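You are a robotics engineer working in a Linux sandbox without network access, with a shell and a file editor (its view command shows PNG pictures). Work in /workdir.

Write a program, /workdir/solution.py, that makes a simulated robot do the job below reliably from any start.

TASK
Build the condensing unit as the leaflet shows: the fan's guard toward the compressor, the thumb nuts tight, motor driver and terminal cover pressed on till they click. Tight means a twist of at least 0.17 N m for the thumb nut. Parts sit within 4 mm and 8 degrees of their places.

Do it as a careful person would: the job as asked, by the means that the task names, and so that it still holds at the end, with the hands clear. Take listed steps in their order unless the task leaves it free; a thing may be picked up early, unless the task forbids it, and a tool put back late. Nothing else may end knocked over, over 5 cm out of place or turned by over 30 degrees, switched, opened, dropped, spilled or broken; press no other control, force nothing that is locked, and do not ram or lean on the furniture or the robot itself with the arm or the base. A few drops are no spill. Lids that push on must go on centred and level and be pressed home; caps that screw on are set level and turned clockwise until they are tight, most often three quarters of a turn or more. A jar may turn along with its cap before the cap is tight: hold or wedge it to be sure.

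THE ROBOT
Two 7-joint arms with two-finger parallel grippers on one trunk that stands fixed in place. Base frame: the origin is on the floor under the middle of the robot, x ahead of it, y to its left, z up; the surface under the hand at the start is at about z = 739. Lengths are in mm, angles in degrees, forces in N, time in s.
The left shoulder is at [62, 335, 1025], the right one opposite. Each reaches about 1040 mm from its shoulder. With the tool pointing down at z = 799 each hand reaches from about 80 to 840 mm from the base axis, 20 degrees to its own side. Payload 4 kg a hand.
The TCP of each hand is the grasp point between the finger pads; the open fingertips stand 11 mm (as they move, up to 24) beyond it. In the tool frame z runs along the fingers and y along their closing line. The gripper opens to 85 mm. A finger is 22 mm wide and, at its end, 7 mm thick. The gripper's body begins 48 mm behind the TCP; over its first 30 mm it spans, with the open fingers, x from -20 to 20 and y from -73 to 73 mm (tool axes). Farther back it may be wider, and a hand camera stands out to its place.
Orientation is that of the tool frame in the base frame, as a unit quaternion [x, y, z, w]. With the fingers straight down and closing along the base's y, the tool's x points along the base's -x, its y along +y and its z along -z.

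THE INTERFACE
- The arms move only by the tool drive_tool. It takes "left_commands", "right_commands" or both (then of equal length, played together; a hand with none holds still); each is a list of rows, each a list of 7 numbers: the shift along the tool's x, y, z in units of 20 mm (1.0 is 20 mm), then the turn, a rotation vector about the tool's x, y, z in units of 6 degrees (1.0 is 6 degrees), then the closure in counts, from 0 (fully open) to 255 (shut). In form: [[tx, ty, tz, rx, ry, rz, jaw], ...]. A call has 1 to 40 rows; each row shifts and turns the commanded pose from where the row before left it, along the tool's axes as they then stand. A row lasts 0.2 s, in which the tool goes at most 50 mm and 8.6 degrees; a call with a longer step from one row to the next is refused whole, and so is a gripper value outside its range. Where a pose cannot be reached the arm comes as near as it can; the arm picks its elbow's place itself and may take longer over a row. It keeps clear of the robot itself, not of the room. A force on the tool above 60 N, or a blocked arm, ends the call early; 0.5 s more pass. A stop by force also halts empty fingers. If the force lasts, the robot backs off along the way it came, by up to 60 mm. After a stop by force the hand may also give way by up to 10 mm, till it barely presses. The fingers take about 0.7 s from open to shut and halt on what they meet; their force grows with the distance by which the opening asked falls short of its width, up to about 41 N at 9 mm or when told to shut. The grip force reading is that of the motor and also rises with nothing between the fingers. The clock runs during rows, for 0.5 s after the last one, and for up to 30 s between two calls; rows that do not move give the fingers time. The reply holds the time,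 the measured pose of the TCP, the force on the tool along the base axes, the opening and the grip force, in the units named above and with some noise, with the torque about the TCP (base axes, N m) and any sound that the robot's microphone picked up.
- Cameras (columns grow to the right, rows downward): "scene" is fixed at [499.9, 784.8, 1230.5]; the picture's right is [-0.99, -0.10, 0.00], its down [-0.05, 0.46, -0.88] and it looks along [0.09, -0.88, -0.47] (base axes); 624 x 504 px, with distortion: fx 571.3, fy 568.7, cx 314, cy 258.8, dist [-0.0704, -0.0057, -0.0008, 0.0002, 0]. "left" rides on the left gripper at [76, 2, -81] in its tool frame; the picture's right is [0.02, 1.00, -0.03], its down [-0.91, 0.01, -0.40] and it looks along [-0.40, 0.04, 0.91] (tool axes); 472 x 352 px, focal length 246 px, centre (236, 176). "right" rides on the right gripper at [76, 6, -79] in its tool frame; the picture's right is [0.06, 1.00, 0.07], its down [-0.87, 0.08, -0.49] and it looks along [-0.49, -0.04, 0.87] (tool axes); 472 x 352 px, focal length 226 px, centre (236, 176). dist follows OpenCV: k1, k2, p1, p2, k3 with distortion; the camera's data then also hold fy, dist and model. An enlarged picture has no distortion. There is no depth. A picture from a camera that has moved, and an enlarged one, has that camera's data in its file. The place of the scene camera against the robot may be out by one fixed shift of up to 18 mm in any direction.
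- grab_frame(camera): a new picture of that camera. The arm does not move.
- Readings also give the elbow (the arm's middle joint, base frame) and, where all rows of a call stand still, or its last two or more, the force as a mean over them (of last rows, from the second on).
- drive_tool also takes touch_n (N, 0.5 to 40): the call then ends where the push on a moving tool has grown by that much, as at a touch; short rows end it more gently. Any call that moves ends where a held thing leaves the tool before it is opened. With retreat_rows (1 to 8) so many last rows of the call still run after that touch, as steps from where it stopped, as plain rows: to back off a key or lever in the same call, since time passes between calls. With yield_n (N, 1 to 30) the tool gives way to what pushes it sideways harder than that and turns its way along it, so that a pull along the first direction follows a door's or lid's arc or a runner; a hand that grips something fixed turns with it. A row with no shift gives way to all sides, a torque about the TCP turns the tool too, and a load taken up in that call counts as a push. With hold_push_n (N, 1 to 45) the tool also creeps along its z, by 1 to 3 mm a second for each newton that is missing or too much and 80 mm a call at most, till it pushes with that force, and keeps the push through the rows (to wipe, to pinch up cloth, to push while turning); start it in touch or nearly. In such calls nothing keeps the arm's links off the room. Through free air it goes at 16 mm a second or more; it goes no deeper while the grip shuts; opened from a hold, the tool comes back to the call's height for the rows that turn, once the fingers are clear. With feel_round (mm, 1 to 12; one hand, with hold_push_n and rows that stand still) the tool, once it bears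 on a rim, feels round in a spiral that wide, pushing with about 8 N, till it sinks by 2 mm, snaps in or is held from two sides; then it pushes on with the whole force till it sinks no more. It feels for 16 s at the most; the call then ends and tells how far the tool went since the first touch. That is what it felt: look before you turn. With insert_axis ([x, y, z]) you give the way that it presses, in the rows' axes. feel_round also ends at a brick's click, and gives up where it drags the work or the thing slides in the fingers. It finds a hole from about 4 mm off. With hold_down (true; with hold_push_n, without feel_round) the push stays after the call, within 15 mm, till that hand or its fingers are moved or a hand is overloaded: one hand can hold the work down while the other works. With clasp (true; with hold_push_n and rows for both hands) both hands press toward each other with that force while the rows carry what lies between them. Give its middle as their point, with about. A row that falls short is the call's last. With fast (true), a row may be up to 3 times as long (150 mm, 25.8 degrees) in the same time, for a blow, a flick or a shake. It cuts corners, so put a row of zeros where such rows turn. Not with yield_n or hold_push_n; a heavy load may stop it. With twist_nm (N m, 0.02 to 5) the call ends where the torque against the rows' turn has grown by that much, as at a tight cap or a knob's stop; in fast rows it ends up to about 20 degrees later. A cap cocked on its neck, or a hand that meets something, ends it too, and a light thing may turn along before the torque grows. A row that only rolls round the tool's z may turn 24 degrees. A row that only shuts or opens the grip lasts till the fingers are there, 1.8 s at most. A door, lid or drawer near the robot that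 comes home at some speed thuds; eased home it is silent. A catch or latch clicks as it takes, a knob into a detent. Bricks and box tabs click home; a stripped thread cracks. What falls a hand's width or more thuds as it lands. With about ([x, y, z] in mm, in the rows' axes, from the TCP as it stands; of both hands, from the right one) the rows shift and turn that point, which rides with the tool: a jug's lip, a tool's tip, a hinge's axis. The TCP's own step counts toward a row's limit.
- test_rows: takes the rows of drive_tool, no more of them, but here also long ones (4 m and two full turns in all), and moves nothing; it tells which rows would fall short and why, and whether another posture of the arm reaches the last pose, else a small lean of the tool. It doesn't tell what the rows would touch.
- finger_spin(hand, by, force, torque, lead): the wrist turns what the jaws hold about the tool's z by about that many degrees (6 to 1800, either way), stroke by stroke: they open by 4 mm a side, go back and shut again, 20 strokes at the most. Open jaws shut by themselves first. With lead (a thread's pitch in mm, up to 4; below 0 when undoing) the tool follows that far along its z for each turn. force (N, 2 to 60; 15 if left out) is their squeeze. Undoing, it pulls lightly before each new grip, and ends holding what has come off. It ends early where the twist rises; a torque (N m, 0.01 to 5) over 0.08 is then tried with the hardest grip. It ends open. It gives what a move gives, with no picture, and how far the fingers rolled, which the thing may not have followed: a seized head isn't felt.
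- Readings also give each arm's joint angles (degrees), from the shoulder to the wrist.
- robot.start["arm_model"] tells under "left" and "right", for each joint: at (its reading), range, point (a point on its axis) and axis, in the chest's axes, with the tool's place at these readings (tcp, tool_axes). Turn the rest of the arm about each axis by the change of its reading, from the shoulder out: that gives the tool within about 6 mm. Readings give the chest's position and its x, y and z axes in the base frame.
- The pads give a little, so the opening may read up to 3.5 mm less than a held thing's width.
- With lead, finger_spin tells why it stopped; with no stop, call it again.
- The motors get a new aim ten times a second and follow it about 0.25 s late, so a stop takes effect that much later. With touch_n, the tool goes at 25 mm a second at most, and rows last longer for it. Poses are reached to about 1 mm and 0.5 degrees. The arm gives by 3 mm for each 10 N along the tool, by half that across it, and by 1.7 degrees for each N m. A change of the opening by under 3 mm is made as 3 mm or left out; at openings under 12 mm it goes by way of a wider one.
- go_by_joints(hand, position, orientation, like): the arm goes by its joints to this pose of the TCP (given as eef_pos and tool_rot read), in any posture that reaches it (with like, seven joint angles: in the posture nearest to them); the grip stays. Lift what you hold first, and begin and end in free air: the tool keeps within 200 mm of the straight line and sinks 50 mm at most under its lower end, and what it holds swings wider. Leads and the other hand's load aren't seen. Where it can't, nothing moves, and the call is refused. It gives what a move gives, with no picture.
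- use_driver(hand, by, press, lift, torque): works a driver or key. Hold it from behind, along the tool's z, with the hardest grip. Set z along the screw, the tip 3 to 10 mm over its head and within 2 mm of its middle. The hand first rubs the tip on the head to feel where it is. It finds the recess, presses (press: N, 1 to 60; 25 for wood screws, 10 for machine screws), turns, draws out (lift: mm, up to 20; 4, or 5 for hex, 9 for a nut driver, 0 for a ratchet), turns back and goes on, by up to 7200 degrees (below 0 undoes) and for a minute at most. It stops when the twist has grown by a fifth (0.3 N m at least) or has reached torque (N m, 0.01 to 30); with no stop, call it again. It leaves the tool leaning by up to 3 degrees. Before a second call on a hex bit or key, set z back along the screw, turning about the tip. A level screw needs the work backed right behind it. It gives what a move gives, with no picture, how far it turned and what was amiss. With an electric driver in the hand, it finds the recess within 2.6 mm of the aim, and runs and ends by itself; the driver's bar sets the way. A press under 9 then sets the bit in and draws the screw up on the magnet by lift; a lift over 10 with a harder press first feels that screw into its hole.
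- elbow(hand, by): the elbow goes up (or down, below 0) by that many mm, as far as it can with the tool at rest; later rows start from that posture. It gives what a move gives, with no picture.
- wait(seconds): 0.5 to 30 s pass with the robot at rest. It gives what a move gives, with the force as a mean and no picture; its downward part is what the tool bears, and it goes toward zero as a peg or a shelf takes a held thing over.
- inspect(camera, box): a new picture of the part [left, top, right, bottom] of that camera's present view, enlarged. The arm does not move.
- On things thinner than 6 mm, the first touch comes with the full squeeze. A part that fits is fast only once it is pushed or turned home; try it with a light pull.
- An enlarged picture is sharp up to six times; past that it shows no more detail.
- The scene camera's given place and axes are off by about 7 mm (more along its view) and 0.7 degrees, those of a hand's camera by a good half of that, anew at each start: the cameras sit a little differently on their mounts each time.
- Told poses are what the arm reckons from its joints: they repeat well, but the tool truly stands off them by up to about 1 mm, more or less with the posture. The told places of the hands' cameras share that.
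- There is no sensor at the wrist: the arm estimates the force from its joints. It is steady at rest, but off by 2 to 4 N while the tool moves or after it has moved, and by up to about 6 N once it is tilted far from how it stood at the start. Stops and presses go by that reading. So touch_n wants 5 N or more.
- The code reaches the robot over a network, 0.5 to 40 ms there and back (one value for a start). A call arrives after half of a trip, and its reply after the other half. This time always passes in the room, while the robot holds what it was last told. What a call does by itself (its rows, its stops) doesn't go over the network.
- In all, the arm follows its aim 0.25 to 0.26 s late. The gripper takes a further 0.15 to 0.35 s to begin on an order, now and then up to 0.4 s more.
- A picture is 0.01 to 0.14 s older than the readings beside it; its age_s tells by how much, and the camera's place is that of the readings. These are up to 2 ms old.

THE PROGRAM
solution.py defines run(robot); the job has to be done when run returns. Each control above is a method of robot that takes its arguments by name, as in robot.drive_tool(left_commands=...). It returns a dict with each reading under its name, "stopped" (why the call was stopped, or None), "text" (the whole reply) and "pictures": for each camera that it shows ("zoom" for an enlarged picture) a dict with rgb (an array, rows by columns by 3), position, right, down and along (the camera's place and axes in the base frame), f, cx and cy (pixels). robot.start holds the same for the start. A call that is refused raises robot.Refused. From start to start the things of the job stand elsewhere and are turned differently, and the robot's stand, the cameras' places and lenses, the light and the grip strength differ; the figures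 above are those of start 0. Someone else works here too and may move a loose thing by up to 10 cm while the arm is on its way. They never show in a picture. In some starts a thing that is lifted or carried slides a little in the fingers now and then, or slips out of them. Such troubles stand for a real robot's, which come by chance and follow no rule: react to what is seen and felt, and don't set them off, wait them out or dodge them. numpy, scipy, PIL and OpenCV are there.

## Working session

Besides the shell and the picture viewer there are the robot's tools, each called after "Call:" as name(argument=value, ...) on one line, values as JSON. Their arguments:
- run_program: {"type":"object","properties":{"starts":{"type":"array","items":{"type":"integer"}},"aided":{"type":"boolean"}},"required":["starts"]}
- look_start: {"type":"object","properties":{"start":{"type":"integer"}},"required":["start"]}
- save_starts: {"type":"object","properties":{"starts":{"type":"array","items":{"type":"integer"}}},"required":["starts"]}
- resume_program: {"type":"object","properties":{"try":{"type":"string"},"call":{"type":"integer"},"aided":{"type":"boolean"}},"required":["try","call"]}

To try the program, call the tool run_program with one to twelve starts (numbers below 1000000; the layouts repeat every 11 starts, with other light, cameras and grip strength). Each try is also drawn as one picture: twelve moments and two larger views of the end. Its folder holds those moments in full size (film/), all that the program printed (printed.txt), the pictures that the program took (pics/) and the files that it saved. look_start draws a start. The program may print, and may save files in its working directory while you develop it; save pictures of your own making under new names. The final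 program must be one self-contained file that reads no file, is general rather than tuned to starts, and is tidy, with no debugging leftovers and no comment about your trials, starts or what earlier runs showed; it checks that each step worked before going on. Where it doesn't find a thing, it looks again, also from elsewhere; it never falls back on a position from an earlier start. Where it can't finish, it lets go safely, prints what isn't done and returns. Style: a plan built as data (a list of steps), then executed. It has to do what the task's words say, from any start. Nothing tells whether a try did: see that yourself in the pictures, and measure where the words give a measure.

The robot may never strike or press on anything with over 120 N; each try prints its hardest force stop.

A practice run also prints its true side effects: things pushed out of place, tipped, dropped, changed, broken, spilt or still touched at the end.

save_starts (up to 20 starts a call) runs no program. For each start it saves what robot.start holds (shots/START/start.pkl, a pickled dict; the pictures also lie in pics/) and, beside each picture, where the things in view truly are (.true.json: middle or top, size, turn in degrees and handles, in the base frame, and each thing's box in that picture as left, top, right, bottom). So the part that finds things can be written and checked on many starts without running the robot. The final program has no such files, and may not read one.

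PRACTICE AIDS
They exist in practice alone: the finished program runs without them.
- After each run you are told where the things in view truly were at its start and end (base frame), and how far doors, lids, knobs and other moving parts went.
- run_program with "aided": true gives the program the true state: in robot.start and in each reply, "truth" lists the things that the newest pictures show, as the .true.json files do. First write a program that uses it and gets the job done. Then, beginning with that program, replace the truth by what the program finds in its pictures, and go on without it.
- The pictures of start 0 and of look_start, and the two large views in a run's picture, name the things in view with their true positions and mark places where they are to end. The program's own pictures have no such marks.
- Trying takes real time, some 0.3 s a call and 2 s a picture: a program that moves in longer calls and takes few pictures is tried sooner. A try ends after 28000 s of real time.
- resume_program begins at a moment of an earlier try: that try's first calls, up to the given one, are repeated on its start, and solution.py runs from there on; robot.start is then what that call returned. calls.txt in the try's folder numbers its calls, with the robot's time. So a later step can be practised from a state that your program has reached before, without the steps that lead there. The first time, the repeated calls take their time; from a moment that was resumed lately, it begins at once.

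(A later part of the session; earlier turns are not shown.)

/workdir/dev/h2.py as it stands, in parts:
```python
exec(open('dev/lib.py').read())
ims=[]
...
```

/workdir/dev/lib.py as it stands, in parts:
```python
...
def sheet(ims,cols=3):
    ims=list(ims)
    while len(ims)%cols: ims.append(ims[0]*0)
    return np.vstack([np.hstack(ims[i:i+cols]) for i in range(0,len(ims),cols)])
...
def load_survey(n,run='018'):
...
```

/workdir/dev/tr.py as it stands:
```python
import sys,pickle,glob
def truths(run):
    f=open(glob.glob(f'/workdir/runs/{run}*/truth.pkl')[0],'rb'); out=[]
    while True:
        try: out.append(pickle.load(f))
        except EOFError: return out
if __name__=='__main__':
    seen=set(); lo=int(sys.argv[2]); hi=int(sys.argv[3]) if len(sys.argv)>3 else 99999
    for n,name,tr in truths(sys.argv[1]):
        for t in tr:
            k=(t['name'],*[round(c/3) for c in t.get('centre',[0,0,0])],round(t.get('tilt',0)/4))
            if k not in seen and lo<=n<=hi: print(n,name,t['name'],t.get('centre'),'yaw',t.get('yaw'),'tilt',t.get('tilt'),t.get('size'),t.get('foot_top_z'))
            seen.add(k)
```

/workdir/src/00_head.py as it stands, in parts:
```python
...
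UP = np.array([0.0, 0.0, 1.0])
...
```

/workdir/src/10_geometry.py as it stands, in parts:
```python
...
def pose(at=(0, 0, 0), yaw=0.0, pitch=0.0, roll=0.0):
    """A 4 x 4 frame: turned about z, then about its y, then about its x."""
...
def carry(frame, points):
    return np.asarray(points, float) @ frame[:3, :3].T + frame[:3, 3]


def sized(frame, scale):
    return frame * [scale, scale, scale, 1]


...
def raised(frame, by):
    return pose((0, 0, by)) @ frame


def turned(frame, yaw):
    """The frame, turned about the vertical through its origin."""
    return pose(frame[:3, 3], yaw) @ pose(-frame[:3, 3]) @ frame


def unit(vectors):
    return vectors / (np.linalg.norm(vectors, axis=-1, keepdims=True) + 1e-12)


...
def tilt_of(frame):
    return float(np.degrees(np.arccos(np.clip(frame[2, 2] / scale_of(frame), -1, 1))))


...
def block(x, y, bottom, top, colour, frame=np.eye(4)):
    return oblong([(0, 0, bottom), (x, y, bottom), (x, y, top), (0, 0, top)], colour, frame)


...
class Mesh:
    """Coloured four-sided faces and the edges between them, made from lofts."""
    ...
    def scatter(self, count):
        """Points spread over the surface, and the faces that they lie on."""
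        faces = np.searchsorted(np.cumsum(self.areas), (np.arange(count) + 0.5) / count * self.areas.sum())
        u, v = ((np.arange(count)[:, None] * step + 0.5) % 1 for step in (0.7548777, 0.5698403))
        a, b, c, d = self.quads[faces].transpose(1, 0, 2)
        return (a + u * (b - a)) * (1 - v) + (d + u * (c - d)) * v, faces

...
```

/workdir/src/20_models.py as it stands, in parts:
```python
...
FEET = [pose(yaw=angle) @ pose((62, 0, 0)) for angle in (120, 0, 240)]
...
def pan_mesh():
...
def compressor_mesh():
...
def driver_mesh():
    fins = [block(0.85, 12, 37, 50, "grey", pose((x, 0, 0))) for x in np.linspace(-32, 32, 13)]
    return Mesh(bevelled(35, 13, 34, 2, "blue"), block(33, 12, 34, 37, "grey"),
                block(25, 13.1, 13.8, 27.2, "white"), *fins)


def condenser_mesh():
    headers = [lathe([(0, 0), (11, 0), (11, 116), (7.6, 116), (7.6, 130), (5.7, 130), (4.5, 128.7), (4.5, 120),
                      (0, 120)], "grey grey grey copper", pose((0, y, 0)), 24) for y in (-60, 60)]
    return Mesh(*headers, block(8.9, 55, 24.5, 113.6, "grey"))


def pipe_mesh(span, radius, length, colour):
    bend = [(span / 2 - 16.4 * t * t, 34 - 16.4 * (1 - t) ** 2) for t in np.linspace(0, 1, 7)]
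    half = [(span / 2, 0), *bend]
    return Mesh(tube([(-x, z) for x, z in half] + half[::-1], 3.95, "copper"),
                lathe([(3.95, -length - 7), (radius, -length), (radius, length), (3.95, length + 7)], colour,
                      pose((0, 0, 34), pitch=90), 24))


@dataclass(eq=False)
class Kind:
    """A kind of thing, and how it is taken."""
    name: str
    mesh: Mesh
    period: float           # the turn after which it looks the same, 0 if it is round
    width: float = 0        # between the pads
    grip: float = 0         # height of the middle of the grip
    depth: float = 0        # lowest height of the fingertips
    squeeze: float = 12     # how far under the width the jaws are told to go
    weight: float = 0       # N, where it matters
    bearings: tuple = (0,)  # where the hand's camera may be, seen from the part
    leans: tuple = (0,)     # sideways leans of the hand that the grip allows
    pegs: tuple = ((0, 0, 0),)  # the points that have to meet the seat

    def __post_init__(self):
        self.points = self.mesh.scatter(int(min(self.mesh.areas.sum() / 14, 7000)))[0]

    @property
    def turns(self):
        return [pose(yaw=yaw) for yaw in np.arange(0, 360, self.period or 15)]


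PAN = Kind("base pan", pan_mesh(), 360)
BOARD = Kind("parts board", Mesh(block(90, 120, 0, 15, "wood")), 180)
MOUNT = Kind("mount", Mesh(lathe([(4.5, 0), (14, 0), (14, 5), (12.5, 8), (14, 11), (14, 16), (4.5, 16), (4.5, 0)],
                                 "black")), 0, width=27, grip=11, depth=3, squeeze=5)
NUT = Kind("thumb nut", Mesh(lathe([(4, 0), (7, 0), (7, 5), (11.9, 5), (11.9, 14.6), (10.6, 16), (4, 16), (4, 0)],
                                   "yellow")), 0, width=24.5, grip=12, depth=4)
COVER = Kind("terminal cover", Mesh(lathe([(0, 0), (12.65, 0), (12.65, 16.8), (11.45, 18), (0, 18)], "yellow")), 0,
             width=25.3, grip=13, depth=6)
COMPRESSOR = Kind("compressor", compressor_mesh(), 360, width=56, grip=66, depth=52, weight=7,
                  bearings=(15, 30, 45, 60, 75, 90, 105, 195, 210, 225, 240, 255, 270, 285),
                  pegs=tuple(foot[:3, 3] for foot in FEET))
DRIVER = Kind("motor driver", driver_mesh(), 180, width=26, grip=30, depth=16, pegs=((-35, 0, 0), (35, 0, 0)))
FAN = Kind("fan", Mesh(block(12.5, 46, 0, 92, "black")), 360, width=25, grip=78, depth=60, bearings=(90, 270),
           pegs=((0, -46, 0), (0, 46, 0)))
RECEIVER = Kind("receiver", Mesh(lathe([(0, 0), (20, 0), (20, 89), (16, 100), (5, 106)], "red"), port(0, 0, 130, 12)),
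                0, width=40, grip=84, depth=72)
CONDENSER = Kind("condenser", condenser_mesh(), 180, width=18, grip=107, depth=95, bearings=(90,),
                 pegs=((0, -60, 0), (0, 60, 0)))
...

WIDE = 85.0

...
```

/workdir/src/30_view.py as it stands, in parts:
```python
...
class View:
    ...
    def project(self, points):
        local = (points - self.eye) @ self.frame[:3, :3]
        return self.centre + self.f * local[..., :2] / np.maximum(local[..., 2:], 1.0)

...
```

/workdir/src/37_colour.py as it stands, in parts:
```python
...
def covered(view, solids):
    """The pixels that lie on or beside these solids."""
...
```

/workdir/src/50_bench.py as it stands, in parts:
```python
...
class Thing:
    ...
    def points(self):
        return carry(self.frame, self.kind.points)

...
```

View /workdir/view/a.png

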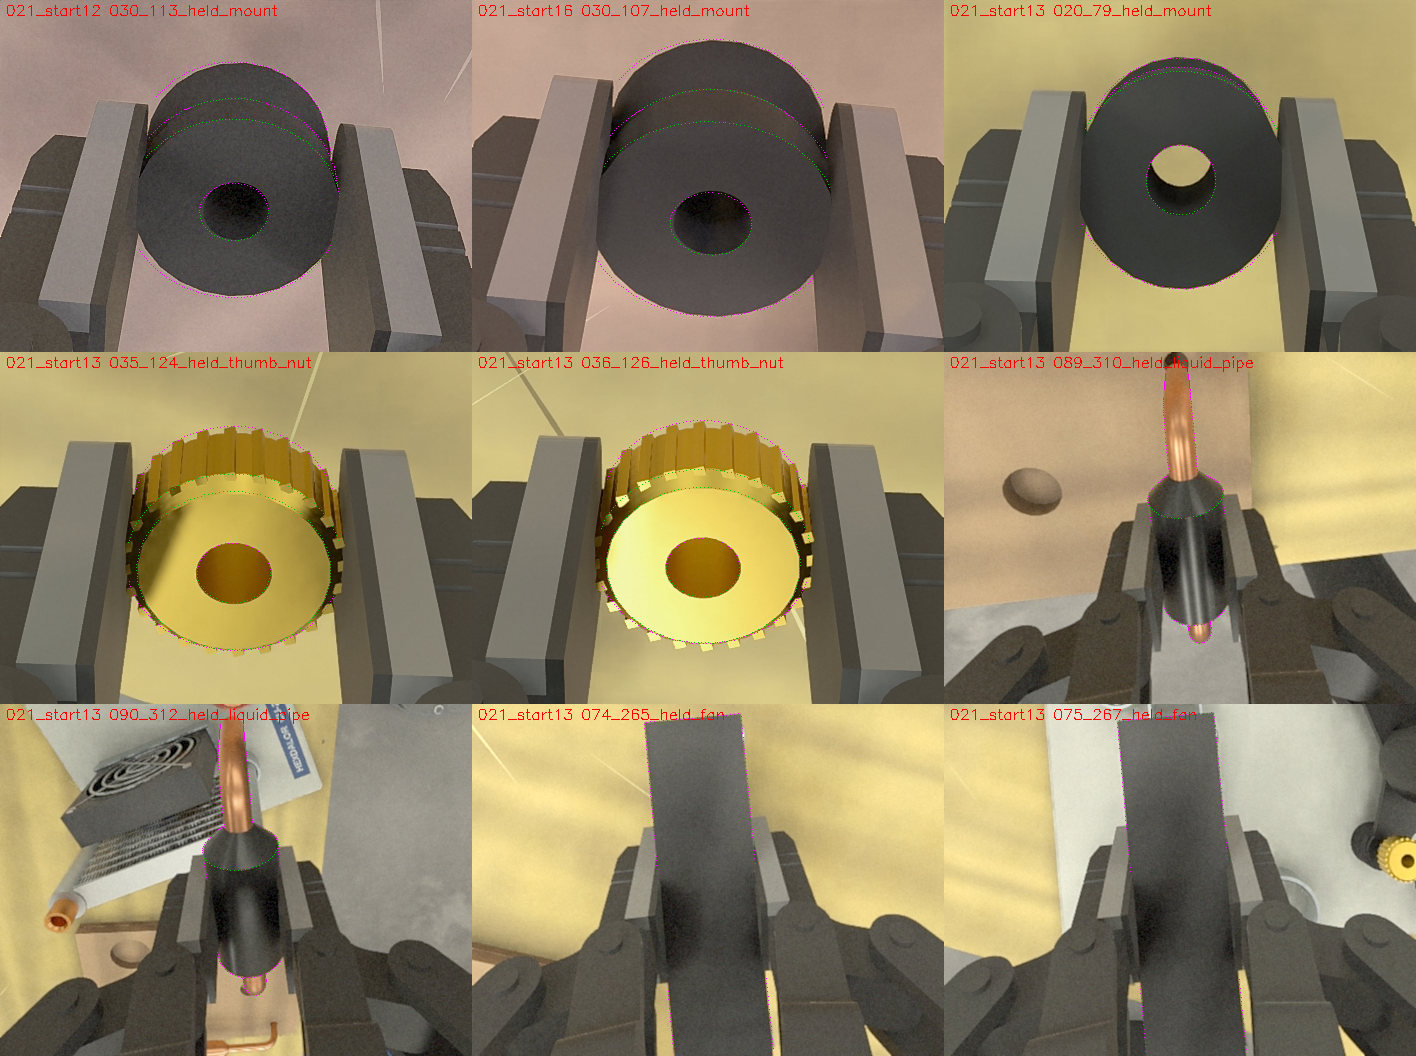

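View /workdir/view/s.png

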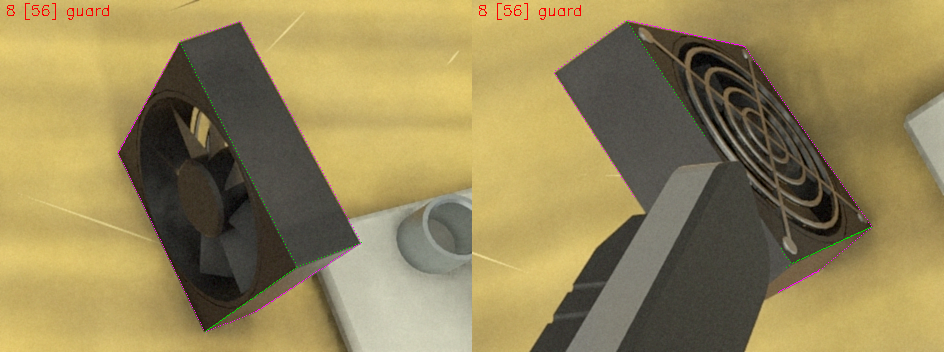

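```bash
cd /workdir && python3 - <<'E'
import pickle,numpy as np
s=pickle.load(open('shots/0/start.pkl','rb'))
for k,v in s['arm_model']['left'].items(): print(k,v)
print(s['arm_model']['right']['range'])
exec(open('dev/tr.py').read().split("if __name__")[0])
T=truths('021_start11'); print([t for t in T[-200][2]][:2]); print({t['name'] for n,a,tr in T for t in tr})
for r in range(11,22):
    T=truths(f'021_start{r}'); print(r,{(t['name'],tuple(t.get('centre',t.get('top',[]))),tuple(t['size']),t['yaw']) for n,a,tr in T[:50] for t in tr if t['name'] not in ("compressor mount","small compressor","guarded fan","finned condenser","small receiver","discharge pipe","liquid pipe","thumb nut","terminal cover","motor driver","base pan","parts board")})
E
cat runs/021_start11/log.txt | awk '{print $2}' | sort | uniq -c; du -sh runs; df -h . | tail -1
```

```text
at [26.54, 40.37, -18.1, 43.09, 11.75, 97.73, 141.09]
range [[-175.0, 175.0], [-126.0, 126.0], [-175.0, 175.0], [2.0, 145.0], [-175.0, 175.0], [-117.0, 117.0], [-175.0, 175.0]]
point [[60.0, 330.0, -128.4], [62.4, 334.8, 0.0], [187.2, 279.6, 160.3], [305.0, 214.0, 321.9], [461.6, 79.6, 351.5], [543.2, 13.5, 365.8], [543.3, 13.3, 198.4]]
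axis [[0.0, 0.0, -1.0], [0.4468, 0.8946, 0.0], [0.5795, -0.2894, 0.7619], [0.6365, 0.7446, -0.2012], [0.7709, -0.6223, 0.1358], [0.628, 0.7782, 0.0005], [0.0014, -0.0004, -1.0]]
slides [False, False, False, False, False, False, False]
tcp [543.5, 13.2, 56.3]
tool_axes [[-1.0, -0.0001, -0.0014], [-0.0001, 1.0, -0.0004], [0.0014, -0.0004, -1.0]]
[[-175.0, 175.0], [-126.0, 126.0], [-175.0, 175.0], [2.0, 145.0], [-175.0, 175.0], [-117.0, 117.0], [-175.0, 175.0]]
[{'name': 'compressor mount', 'centre': [732.0, -243.0, 758.0], 'size': [24.0, 24.0, 15.0], 'yaw': -55.0, 'tilt': 0, 'foot_top_z': [750.0, 765.0]}, {'name': 'compressor mount', 'centre': [754.0, -145.0, 758.0], 'size': [24.0, 24.0, 15.0], 'yaw': -22.0, 'tilt': 0, 'foot_top_z': [750.0, 765.0]}]
{'thumb nut', 'motor driver', 'parts board', 'base pan', 'small receiver', 'liquid pipe', 'discharge pipe', 'leaflet', 'finned condenser', 'small compressor', 'terminal cover', 'guarded fan', 'compressor mount'}
11 {('leaflet', (931.0, -515.0, 863.0), (393.0, 180.0, 248.0), -123.0)}
12 {('leaflet', (1088.0, -133.0, 872.0), (435.0, 199.0, 275.0), -76.0)}
13 {('leaflet', (1042.0, -239.0, 875.0), (443.0, 203.0, 280.0), -89.0)}
14 {('leaflet', (1074.0, -123.0, 887.0), (448.0, 205.0, 283.0), -83.0)}
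15 {('leaflet', (1025.0, -204.0, 868.0), (416.0, 191.0, 263.0), -108.0)}
16 {('leaflet', (952.0, -292.0, 874.0), (410.0, 188.0, 259.0), -95.0)}
17 {('leaflet', (971.0, -476.0, 874.0), (418.0, 192.0, 264.0), -103.0)}
18 set()
19 {('leaflet', (974.0, -328.0, 860.0), (402.0, 184.0, 254.0), -79.0)}
20 {('leaflet', (983.0, 406.0, 877.0), (442.0, 203.0, 279.0), -54.0)}
21 {('leaflet', (947.0, -439.0, 865.0), (395.0, 181.0, 250.0), -114.0)}
    366 drive_tool
      2 go_by_joints
      2 grab_frame
    270 inspect
2.2G	runs
/dev/vda        252G  3.7G   78G   5% /
```

```bash
cd /workdir && cat > dev/top.py <<'E'
exec(open('dev/lib.py').read())
ims=[]
for n in range(11):
    b,wide,zoom=load_survey(n)
    X,Y=np.meshgrid(np.arange(1250,100,-4.),np.arange(1200,-1100,-4.),indexing='ij'); P=np.dstack([X,Y,X*0+b.level]); acc=0; w=1e-6
    for v in wide:
        px=v.project(P).astype('f4'); m=cv2.remap((~covered(v,v.covers)).astype('f4'),px,None,1)*unit(v.eye-P)[...,2]**8
        acc=acc+cv2.remap(v.rgb,px,None,1)*m[...,None]; w=w+m[...,None]
    im=(acc/w)[:,:,::-1].astype(np.uint8).copy()
    for x in range(200,1201,200): cv2.line(im,(0,(1250-x)//4),(10,(1250-x)//4),(0,0,255)); cv2.putText(im,str(x),(12,(1250-x)//4+3),0,.3,(0,0,255))
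    cv2.putText(im,str(n),(60,20),0,.6,(0,255,255)); ims.append(im)
cv2.imwrite('view/s.png',sheet(ims))
E
python3 dev/top.py
```

```text
(no output)
```

View /workdir/view/s.png

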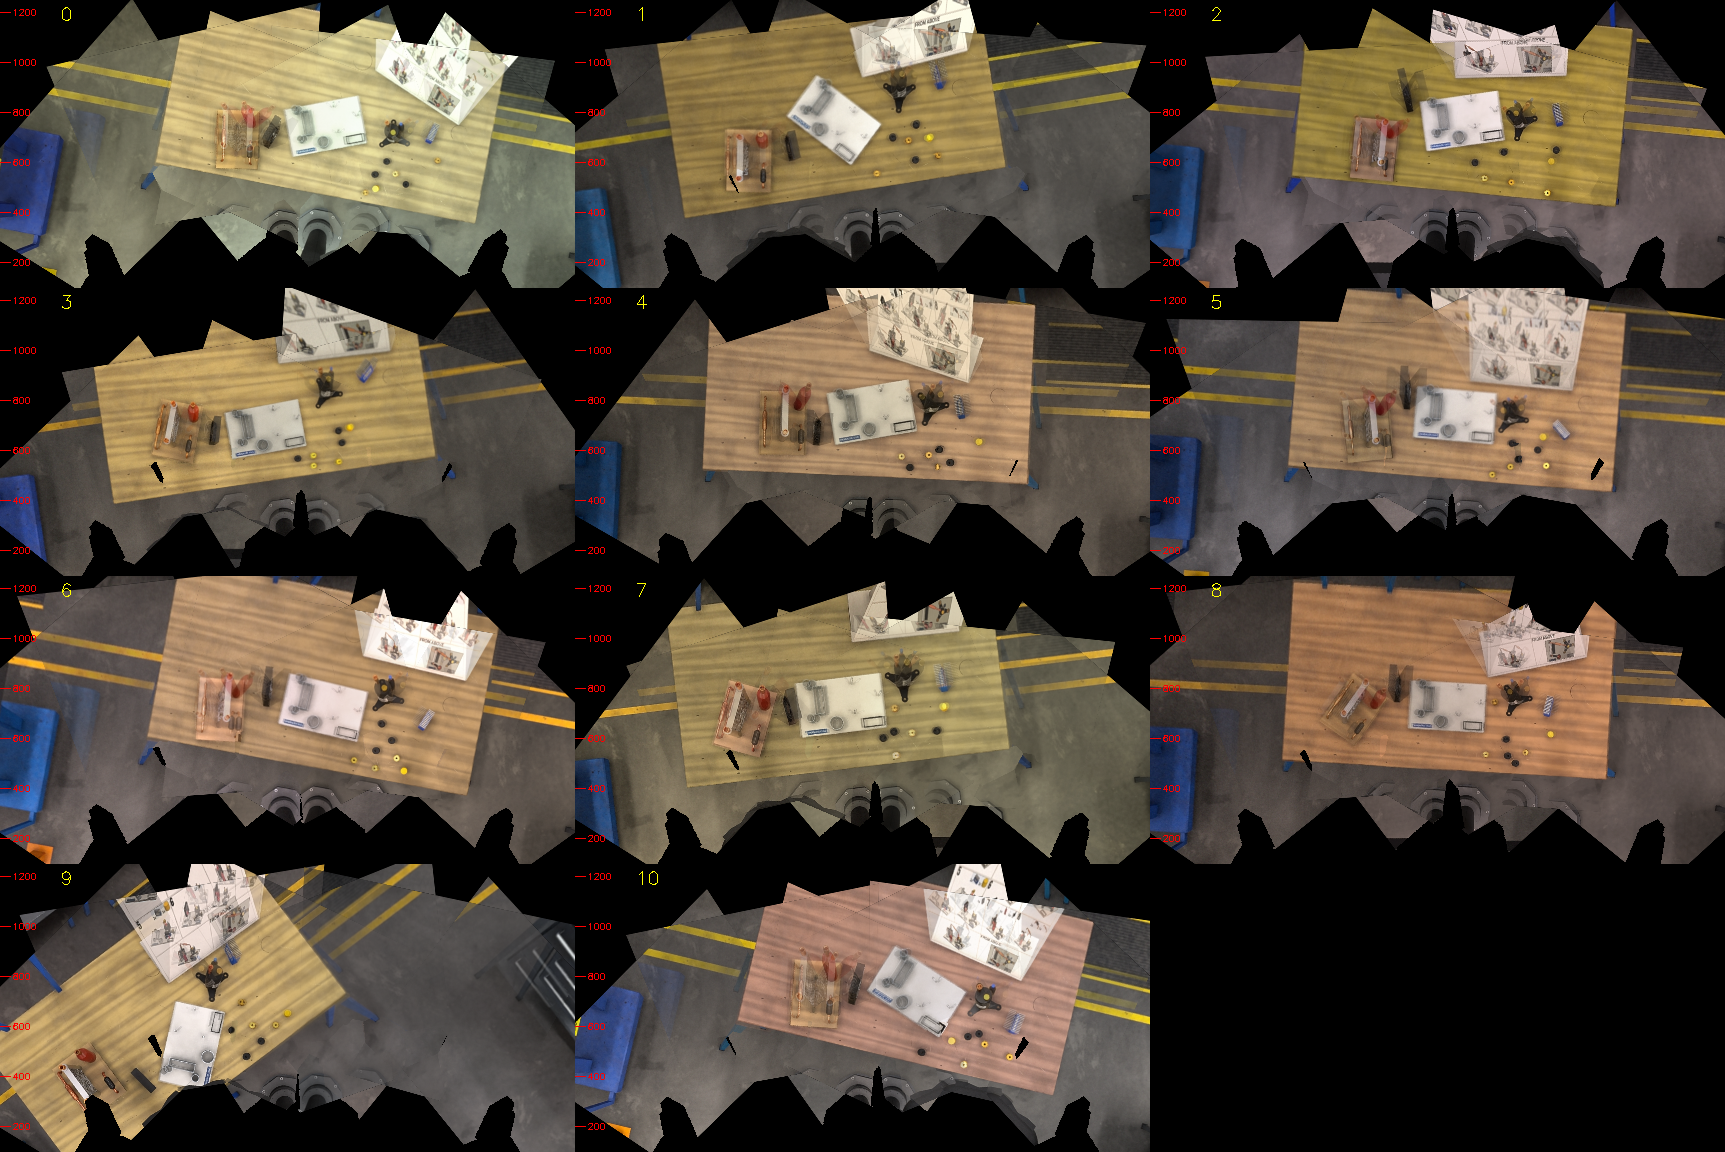

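```bash
cd /workdir && cp -r src dev/src_v1 && python3 - <<'E'
import re
def sub(p,a,b):
    s=open(p).read(); assert s.count(a)==1,(p,a,s.count(a)); open(p,'w').write(s.replace(a,b))
def between(p,a,b,new):
    s=open(p).read(); i=s.index(a); j=s.index(b,i) if b else len(s); open(p,'w').write(s[:i]+new+s[j:])
open('dev/ed.py','w').write('''def sub(p,a,b):
    p='/workdir/src/'+p; s=open(p).read(); assert s.count(a)==1,(p,a,s.count(a)); open(p,'w').write(s.replace(a,b))
def between(p,a,b,new):
    p='/workdir/src/'+p; s=open(p).read(); i=s.index(a); j=s.index(b,i+1) if b else len(s); open(p,'w').write(s[:i]+new+s[j:])
''')
exec(open('dev/ed.py').read())
between('10_geometry.py','def turned','def unit','''def turned(frame, yaw, about=(0, 0, 0)):
    """The frame, turned about the vertical through one of its points."""
    pivot = carry(frame, about)
    return pose(pivot, yaw) @ pose(-pivot) @ frame


''')
between('20_models.py','@dataclass(eq=False)\nclass Kind','WIDE = 85','''@dataclass
class Handle:
    """Where the fingers can take a part."""
    at: tuple
    width: float            # between the pads
    depth: float            # how far past its middle the fingertips go
    bearings: tuple = (0,)  # where the hand's camera may be, seen from the part
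    leans: tuple = (0,)     # sideways leans of the hand that it allows
    squeeze: float = 12     # how far under the width the jaws are told to go


@dataclass(eq=False)
class Kind:
    """A kind of thing."""
    name: str
    mesh: Mesh
    period: float               # the turn after which it looks the same, 0 if it is round
    handles: tuple = ()
    rests: tuple = ((0, 0),)    # how it can rest on the bench, the best way first: tipped by how much, and which way
    pegs: tuple = ((0, 0, 0),)  # the points that have to meet the seat
    flip: float = 360           # the roll after which it looks the same
    weight: float = 0           # N, where it matters

    def __post_init__(self):
        self.points = self.mesh.scatter(int(min(self.mesh.areas.sum() / 14, 7000)))[0]
        self.turns = np.array([pose(self.mesh.middle * UP, yaw, roll=roll) @ pose(-self.mesh.middle * UP)
                               for roll in np.arange(0, 360, self.flip) for yaw in np.arange(0, 360, self.period or 15)])

    def bottom(self, frame):
        return carry(frame, self.mesh.quads)[..., 2].min()

    def stance(self, scale, tip=0, way=0):
        """Its frame when it rests on the origin, tipped like that."""
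        frame = sized(pose(pitch=tip) @ pose(yaw=-way), scale) @ pose(-self.mesh.middle * UP)
        return raised(frame, -self.bottom(frame))

    def period_in(self, frame):
        """The turn about the vertical after which it looks the same."""
        return self.period if abs(tilt_of(frame) - 90) > 85 else 360


ANY_WAY = (0, 0), (90, 0), (180, 0)
ROUND_ABOUT = (0, *range(12, 100, 6), *range(-12, -100, -6))

PAN = Kind("base pan", pan_mesh(), 360)
BOARD = Kind("parts board", Mesh(block(90, 120, 0, 15, "wood")), 180)
MOUNT = Kind("mount", mount_mesh(), 0, (Handle((0, 0, 11), 27, 8, squeeze=5),), ANY_WAY[:2], flip=180)
NUT = Kind("thumb nut", nut_mesh(), 0, (Handle((0, 0, 12), 24.5, 8), Handle((0, 0, 7), 24.5, 6.5)), (*ANY_WAY, (45, 0)))
COVER = Kind("terminal cover", cover_mesh(), 0, (Handle((0, 0, 13), 25.3, 7), Handle((0, 0, 6), 25.3, 8)), ANY_WAY)
COMPRESSOR = Kind("compressor", compressor_mesh(), 360,
                  (Handle((0, 0, 66), 56, 14, (*range(15, 106, 15), *range(195, 286, 15))),),
                  ((0, 0), (102, 180), (102, 300), (92, 45), (92, 75)), tuple(foot[:3, 3] for foot in FEET), weight=7)
DRIVER = Kind("motor driver", driver_mesh(), 180, (Handle((0, 0, 30), 26, 14), Handle((0, 0, 22), 70, 9, (90,))),
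              (*ANY_WAY, (90, 90)), ((-35, 0, 0), (35, 0, 0)))
FAN = Kind("fan", Mesh(block(12.5, 46, 0, 92, "black")), 360, (Handle((0, 0, 78), 25, 18, (90, 270)),), ANY_WAY[:2],
           ((0, -46, 0), (0, 46, 0)), flip=90)
RECEIVER = Kind("receiver", receiver_mesh(), 0, (Handle((0, 0, 84), 40, 12),), ANY_WAY[:2])
CONDENSER = Kind("condenser", condenser_mesh(), 180, (Handle((0, 0, 107), 18, 12, (90,)), Handle((0, 60, 124), 15.2, 6.5),
                                                     Handle((0, -60, 124), 15.2, 6.5)),
                 ANY_WAY[:2], ((0, -60, 0), (0, 60, 0)))
LIQUID_PIPE = Kind("liquid pipe", pipe_mesh(91.4, 10.9, 20, "black"), 180,
                   (Handle((0, 0, 34), 21, 14, leans=ROUND_ABOUT), Handle((0, 0, 34), 21, 4, leans=ROUND_ABOUT)),
                   ((90, 90),), ((-45.7, 0, 0), (45.7, 0, 0)))
DISCHARGE_PIPE = Kind("discharge pipe", pipe_mesh(179.3, 8.9, 28, "copper"), 180,
                      (Handle((0, 0, 34), 17.5, 14, leans=ROUND_ABOUT), Handle((0, 0, 34), 17.5, 4, leans=ROUND_ABOUT)),
                      ((90, 90),), ((-89.65, 0, 0), (89.65, 0, 0)))

''')
E
python3 - <<'E'
import numpy as np
# lowest point of the fingertip when a lying pipe (axis at height r) is taken with a lean
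for r in (10.9,8.9):
  for depth in (2,3,4,6):
    print(r,depth,[round(r-depth*np.cos(a)-(r+2+6.7)*np.sin(a),1) for a in np.radians([0,6,12,18,24])])
E
grep -h "gripped" -B3 runs/021_start1[2-9]/dev.txt | grep -A3 "grip .*pipe" | grep "grip" | cut -c1-90
```

```text
10.9 2 [np.float64(8.9), np.float64(6.9), np.float64(4.9), np.float64(2.9), np.float64(1.1)]
10.9 3 [np.float64(7.9), np.float64(5.9), np.float64(3.9), np.float64(2.0), np.float64(0.2)]
10.9 4 [np.float64(6.9), np.float64(4.9), np.float64(2.9), np.float64(1.0), np.float64(-0.7)]
10.9 6 [np.float64(4.9), np.float64(2.9), np.float64(1.0), np.float64(-0.9), np.float64(-2.6)]
8.9 2 [np.float64(6.9), np.float64(5.1), np.float64(3.3), np.float64(1.6), np.float64(-0.1)]
8.9 3 [np.float64(5.9), np.float64(4.1), np.float64(2.3), np.float64(0.6), np.float64(-1.0)]
8.9 4 [np.float64(4.9), np.float64(3.1), np.float64(1.3), np.float64(-0.3), np.float64(-1.9)]
8.9 6 [np.float64(2.9), np.float64(1.1), np.float64(-0.6), np.float64(-2.2), np.float64(-3.7)]
[337] grip liquid pipe ('left', 0, 0, 0, 0.5, 0.2)
[342] gripped -0.58 41.4 [ 0.45 -0.04  0.35  0.11 -0.34  0.35] [-1.6 -1.9  3.4]
[353] grip discharge pipe ('left', 12, 0, 0, 1.0, 1.3)
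[358] gripped -1.09 43.7 [ 0.08  0.12 -0.07 -0.01  0.06 -0.09] [-1.8 -0.9  2.5]
[303] grip liquid pipe ('left', 0, 0, 0, 0.6, 0.3)
[308] gripped -0.95 43.6 [-0.13 -0.05  0.18 -0.24 -0.22  0.14] [-1.1 -1.6 -0.1]
[319] grip discharge pipe ('left', 18, 0, 0, 1.7, 0.7)
[324] gripped -1.13 47.5 [ 0.19  0.28  0.18 -0.01 -0.02 -0.  ] [ 0.1 -0.7  0.2]
[309] grip liquid pipe ('left', 0, 0, 0, 0.9, 0.5)
[314] gripped -0.59 29.7 [ 0.07 -0.13 -0.51 -0.11  0.01 -0.43] [-0.7  0.7  1.9]
[325] grip discharge pipe ('left', 0, 0, 0, 1.0, 0.5)
[330] gripped -1.04 30.3 [-0.04 -0.43  0.29  0.23 -0.02  0.33] [ 0.5 -0.8  0.8]
[332] grip liquid pipe ('left', 0, 0, 0, 0.4, 0.3)
[337] gripped -0.72 40.6 [ 0.47  0.03  0.22 -0.23  0.23  0.21] [-0.2 -0.8  0.2]
[348] grip discharge pipe ('left', 0, 0, 0, 0.5, 0.3)
[353] gripped -0.74 39.6 [-0.47 -0.38  0.25  0.45 -0.35  0.3 ] [-0.2 -0.5  0.4]
[325] grip liquid pipe ('left', 0, 0, 0, 0.5, 0.7)
[330] gripped -0.99 48.1 [-0.73 -0.44 -0.07  0.13 -0.22  0.19] [ 0.6 -0.2  0.5]
[341] grip discharge pipe ('left', 0, 12, 0, 3.6, 2.5)
[346] gripped 0.11 46.1 [-0.28 -0.12  0.56  0.19 -0.11 -0.18] [-1.1 -0.6  2.1]
[350] grip liquid pipe ('left', 0, 0, 0, 0.5, 1.7)
[355] gripped -0.95 42.1 [-0.1  -0.04 -0.47 -0.01 -0.34 -0.26] [ 0.5 -0.1  0.7]
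[366] grip discharge pipe ('left', 0, -24, 0, 8.0, 0.7)
[372] gripped 0.46 42.9 [-0.01  0.53 -0.27  0.1   0.31 -0.32] [2.2 1.2 3. ]
[364] grip liquid pipe ('left', 0, 0, 0, 0.3, 0.4)
[369] gripped -0.9 41.7 [ 0.4   0.02 -0.23  0.13  0.1  -0.26] [ 1.  -1.7 -0.2]
[380] grip discharge pipe ('left', 0, 0, 0, 0.4, 0.5)
[385] gripped -1.15 43.1 [-0.16  0.14  0.62 -0.02 -0.11  0.2 ] [-0.4 -0.4  0.8]
[366] grip liquid pipe ('left', 0, 0, 0, 0.8, 0.6)
[371] gripped -0.7 39.0 [ 0.15  0.18 -0.2  -0.18  0.18 -0.06] [ 0.  -0.6  0.5]
[382] grip discharge pipe ('left', 12, -12, 0, 2.2, 1.0)
[387] gripped -0.19 38.2 [-0.66 -0.32  0.07 -0.16 -0.29  0.18] [ 1.3 -1.4  1.1]
```

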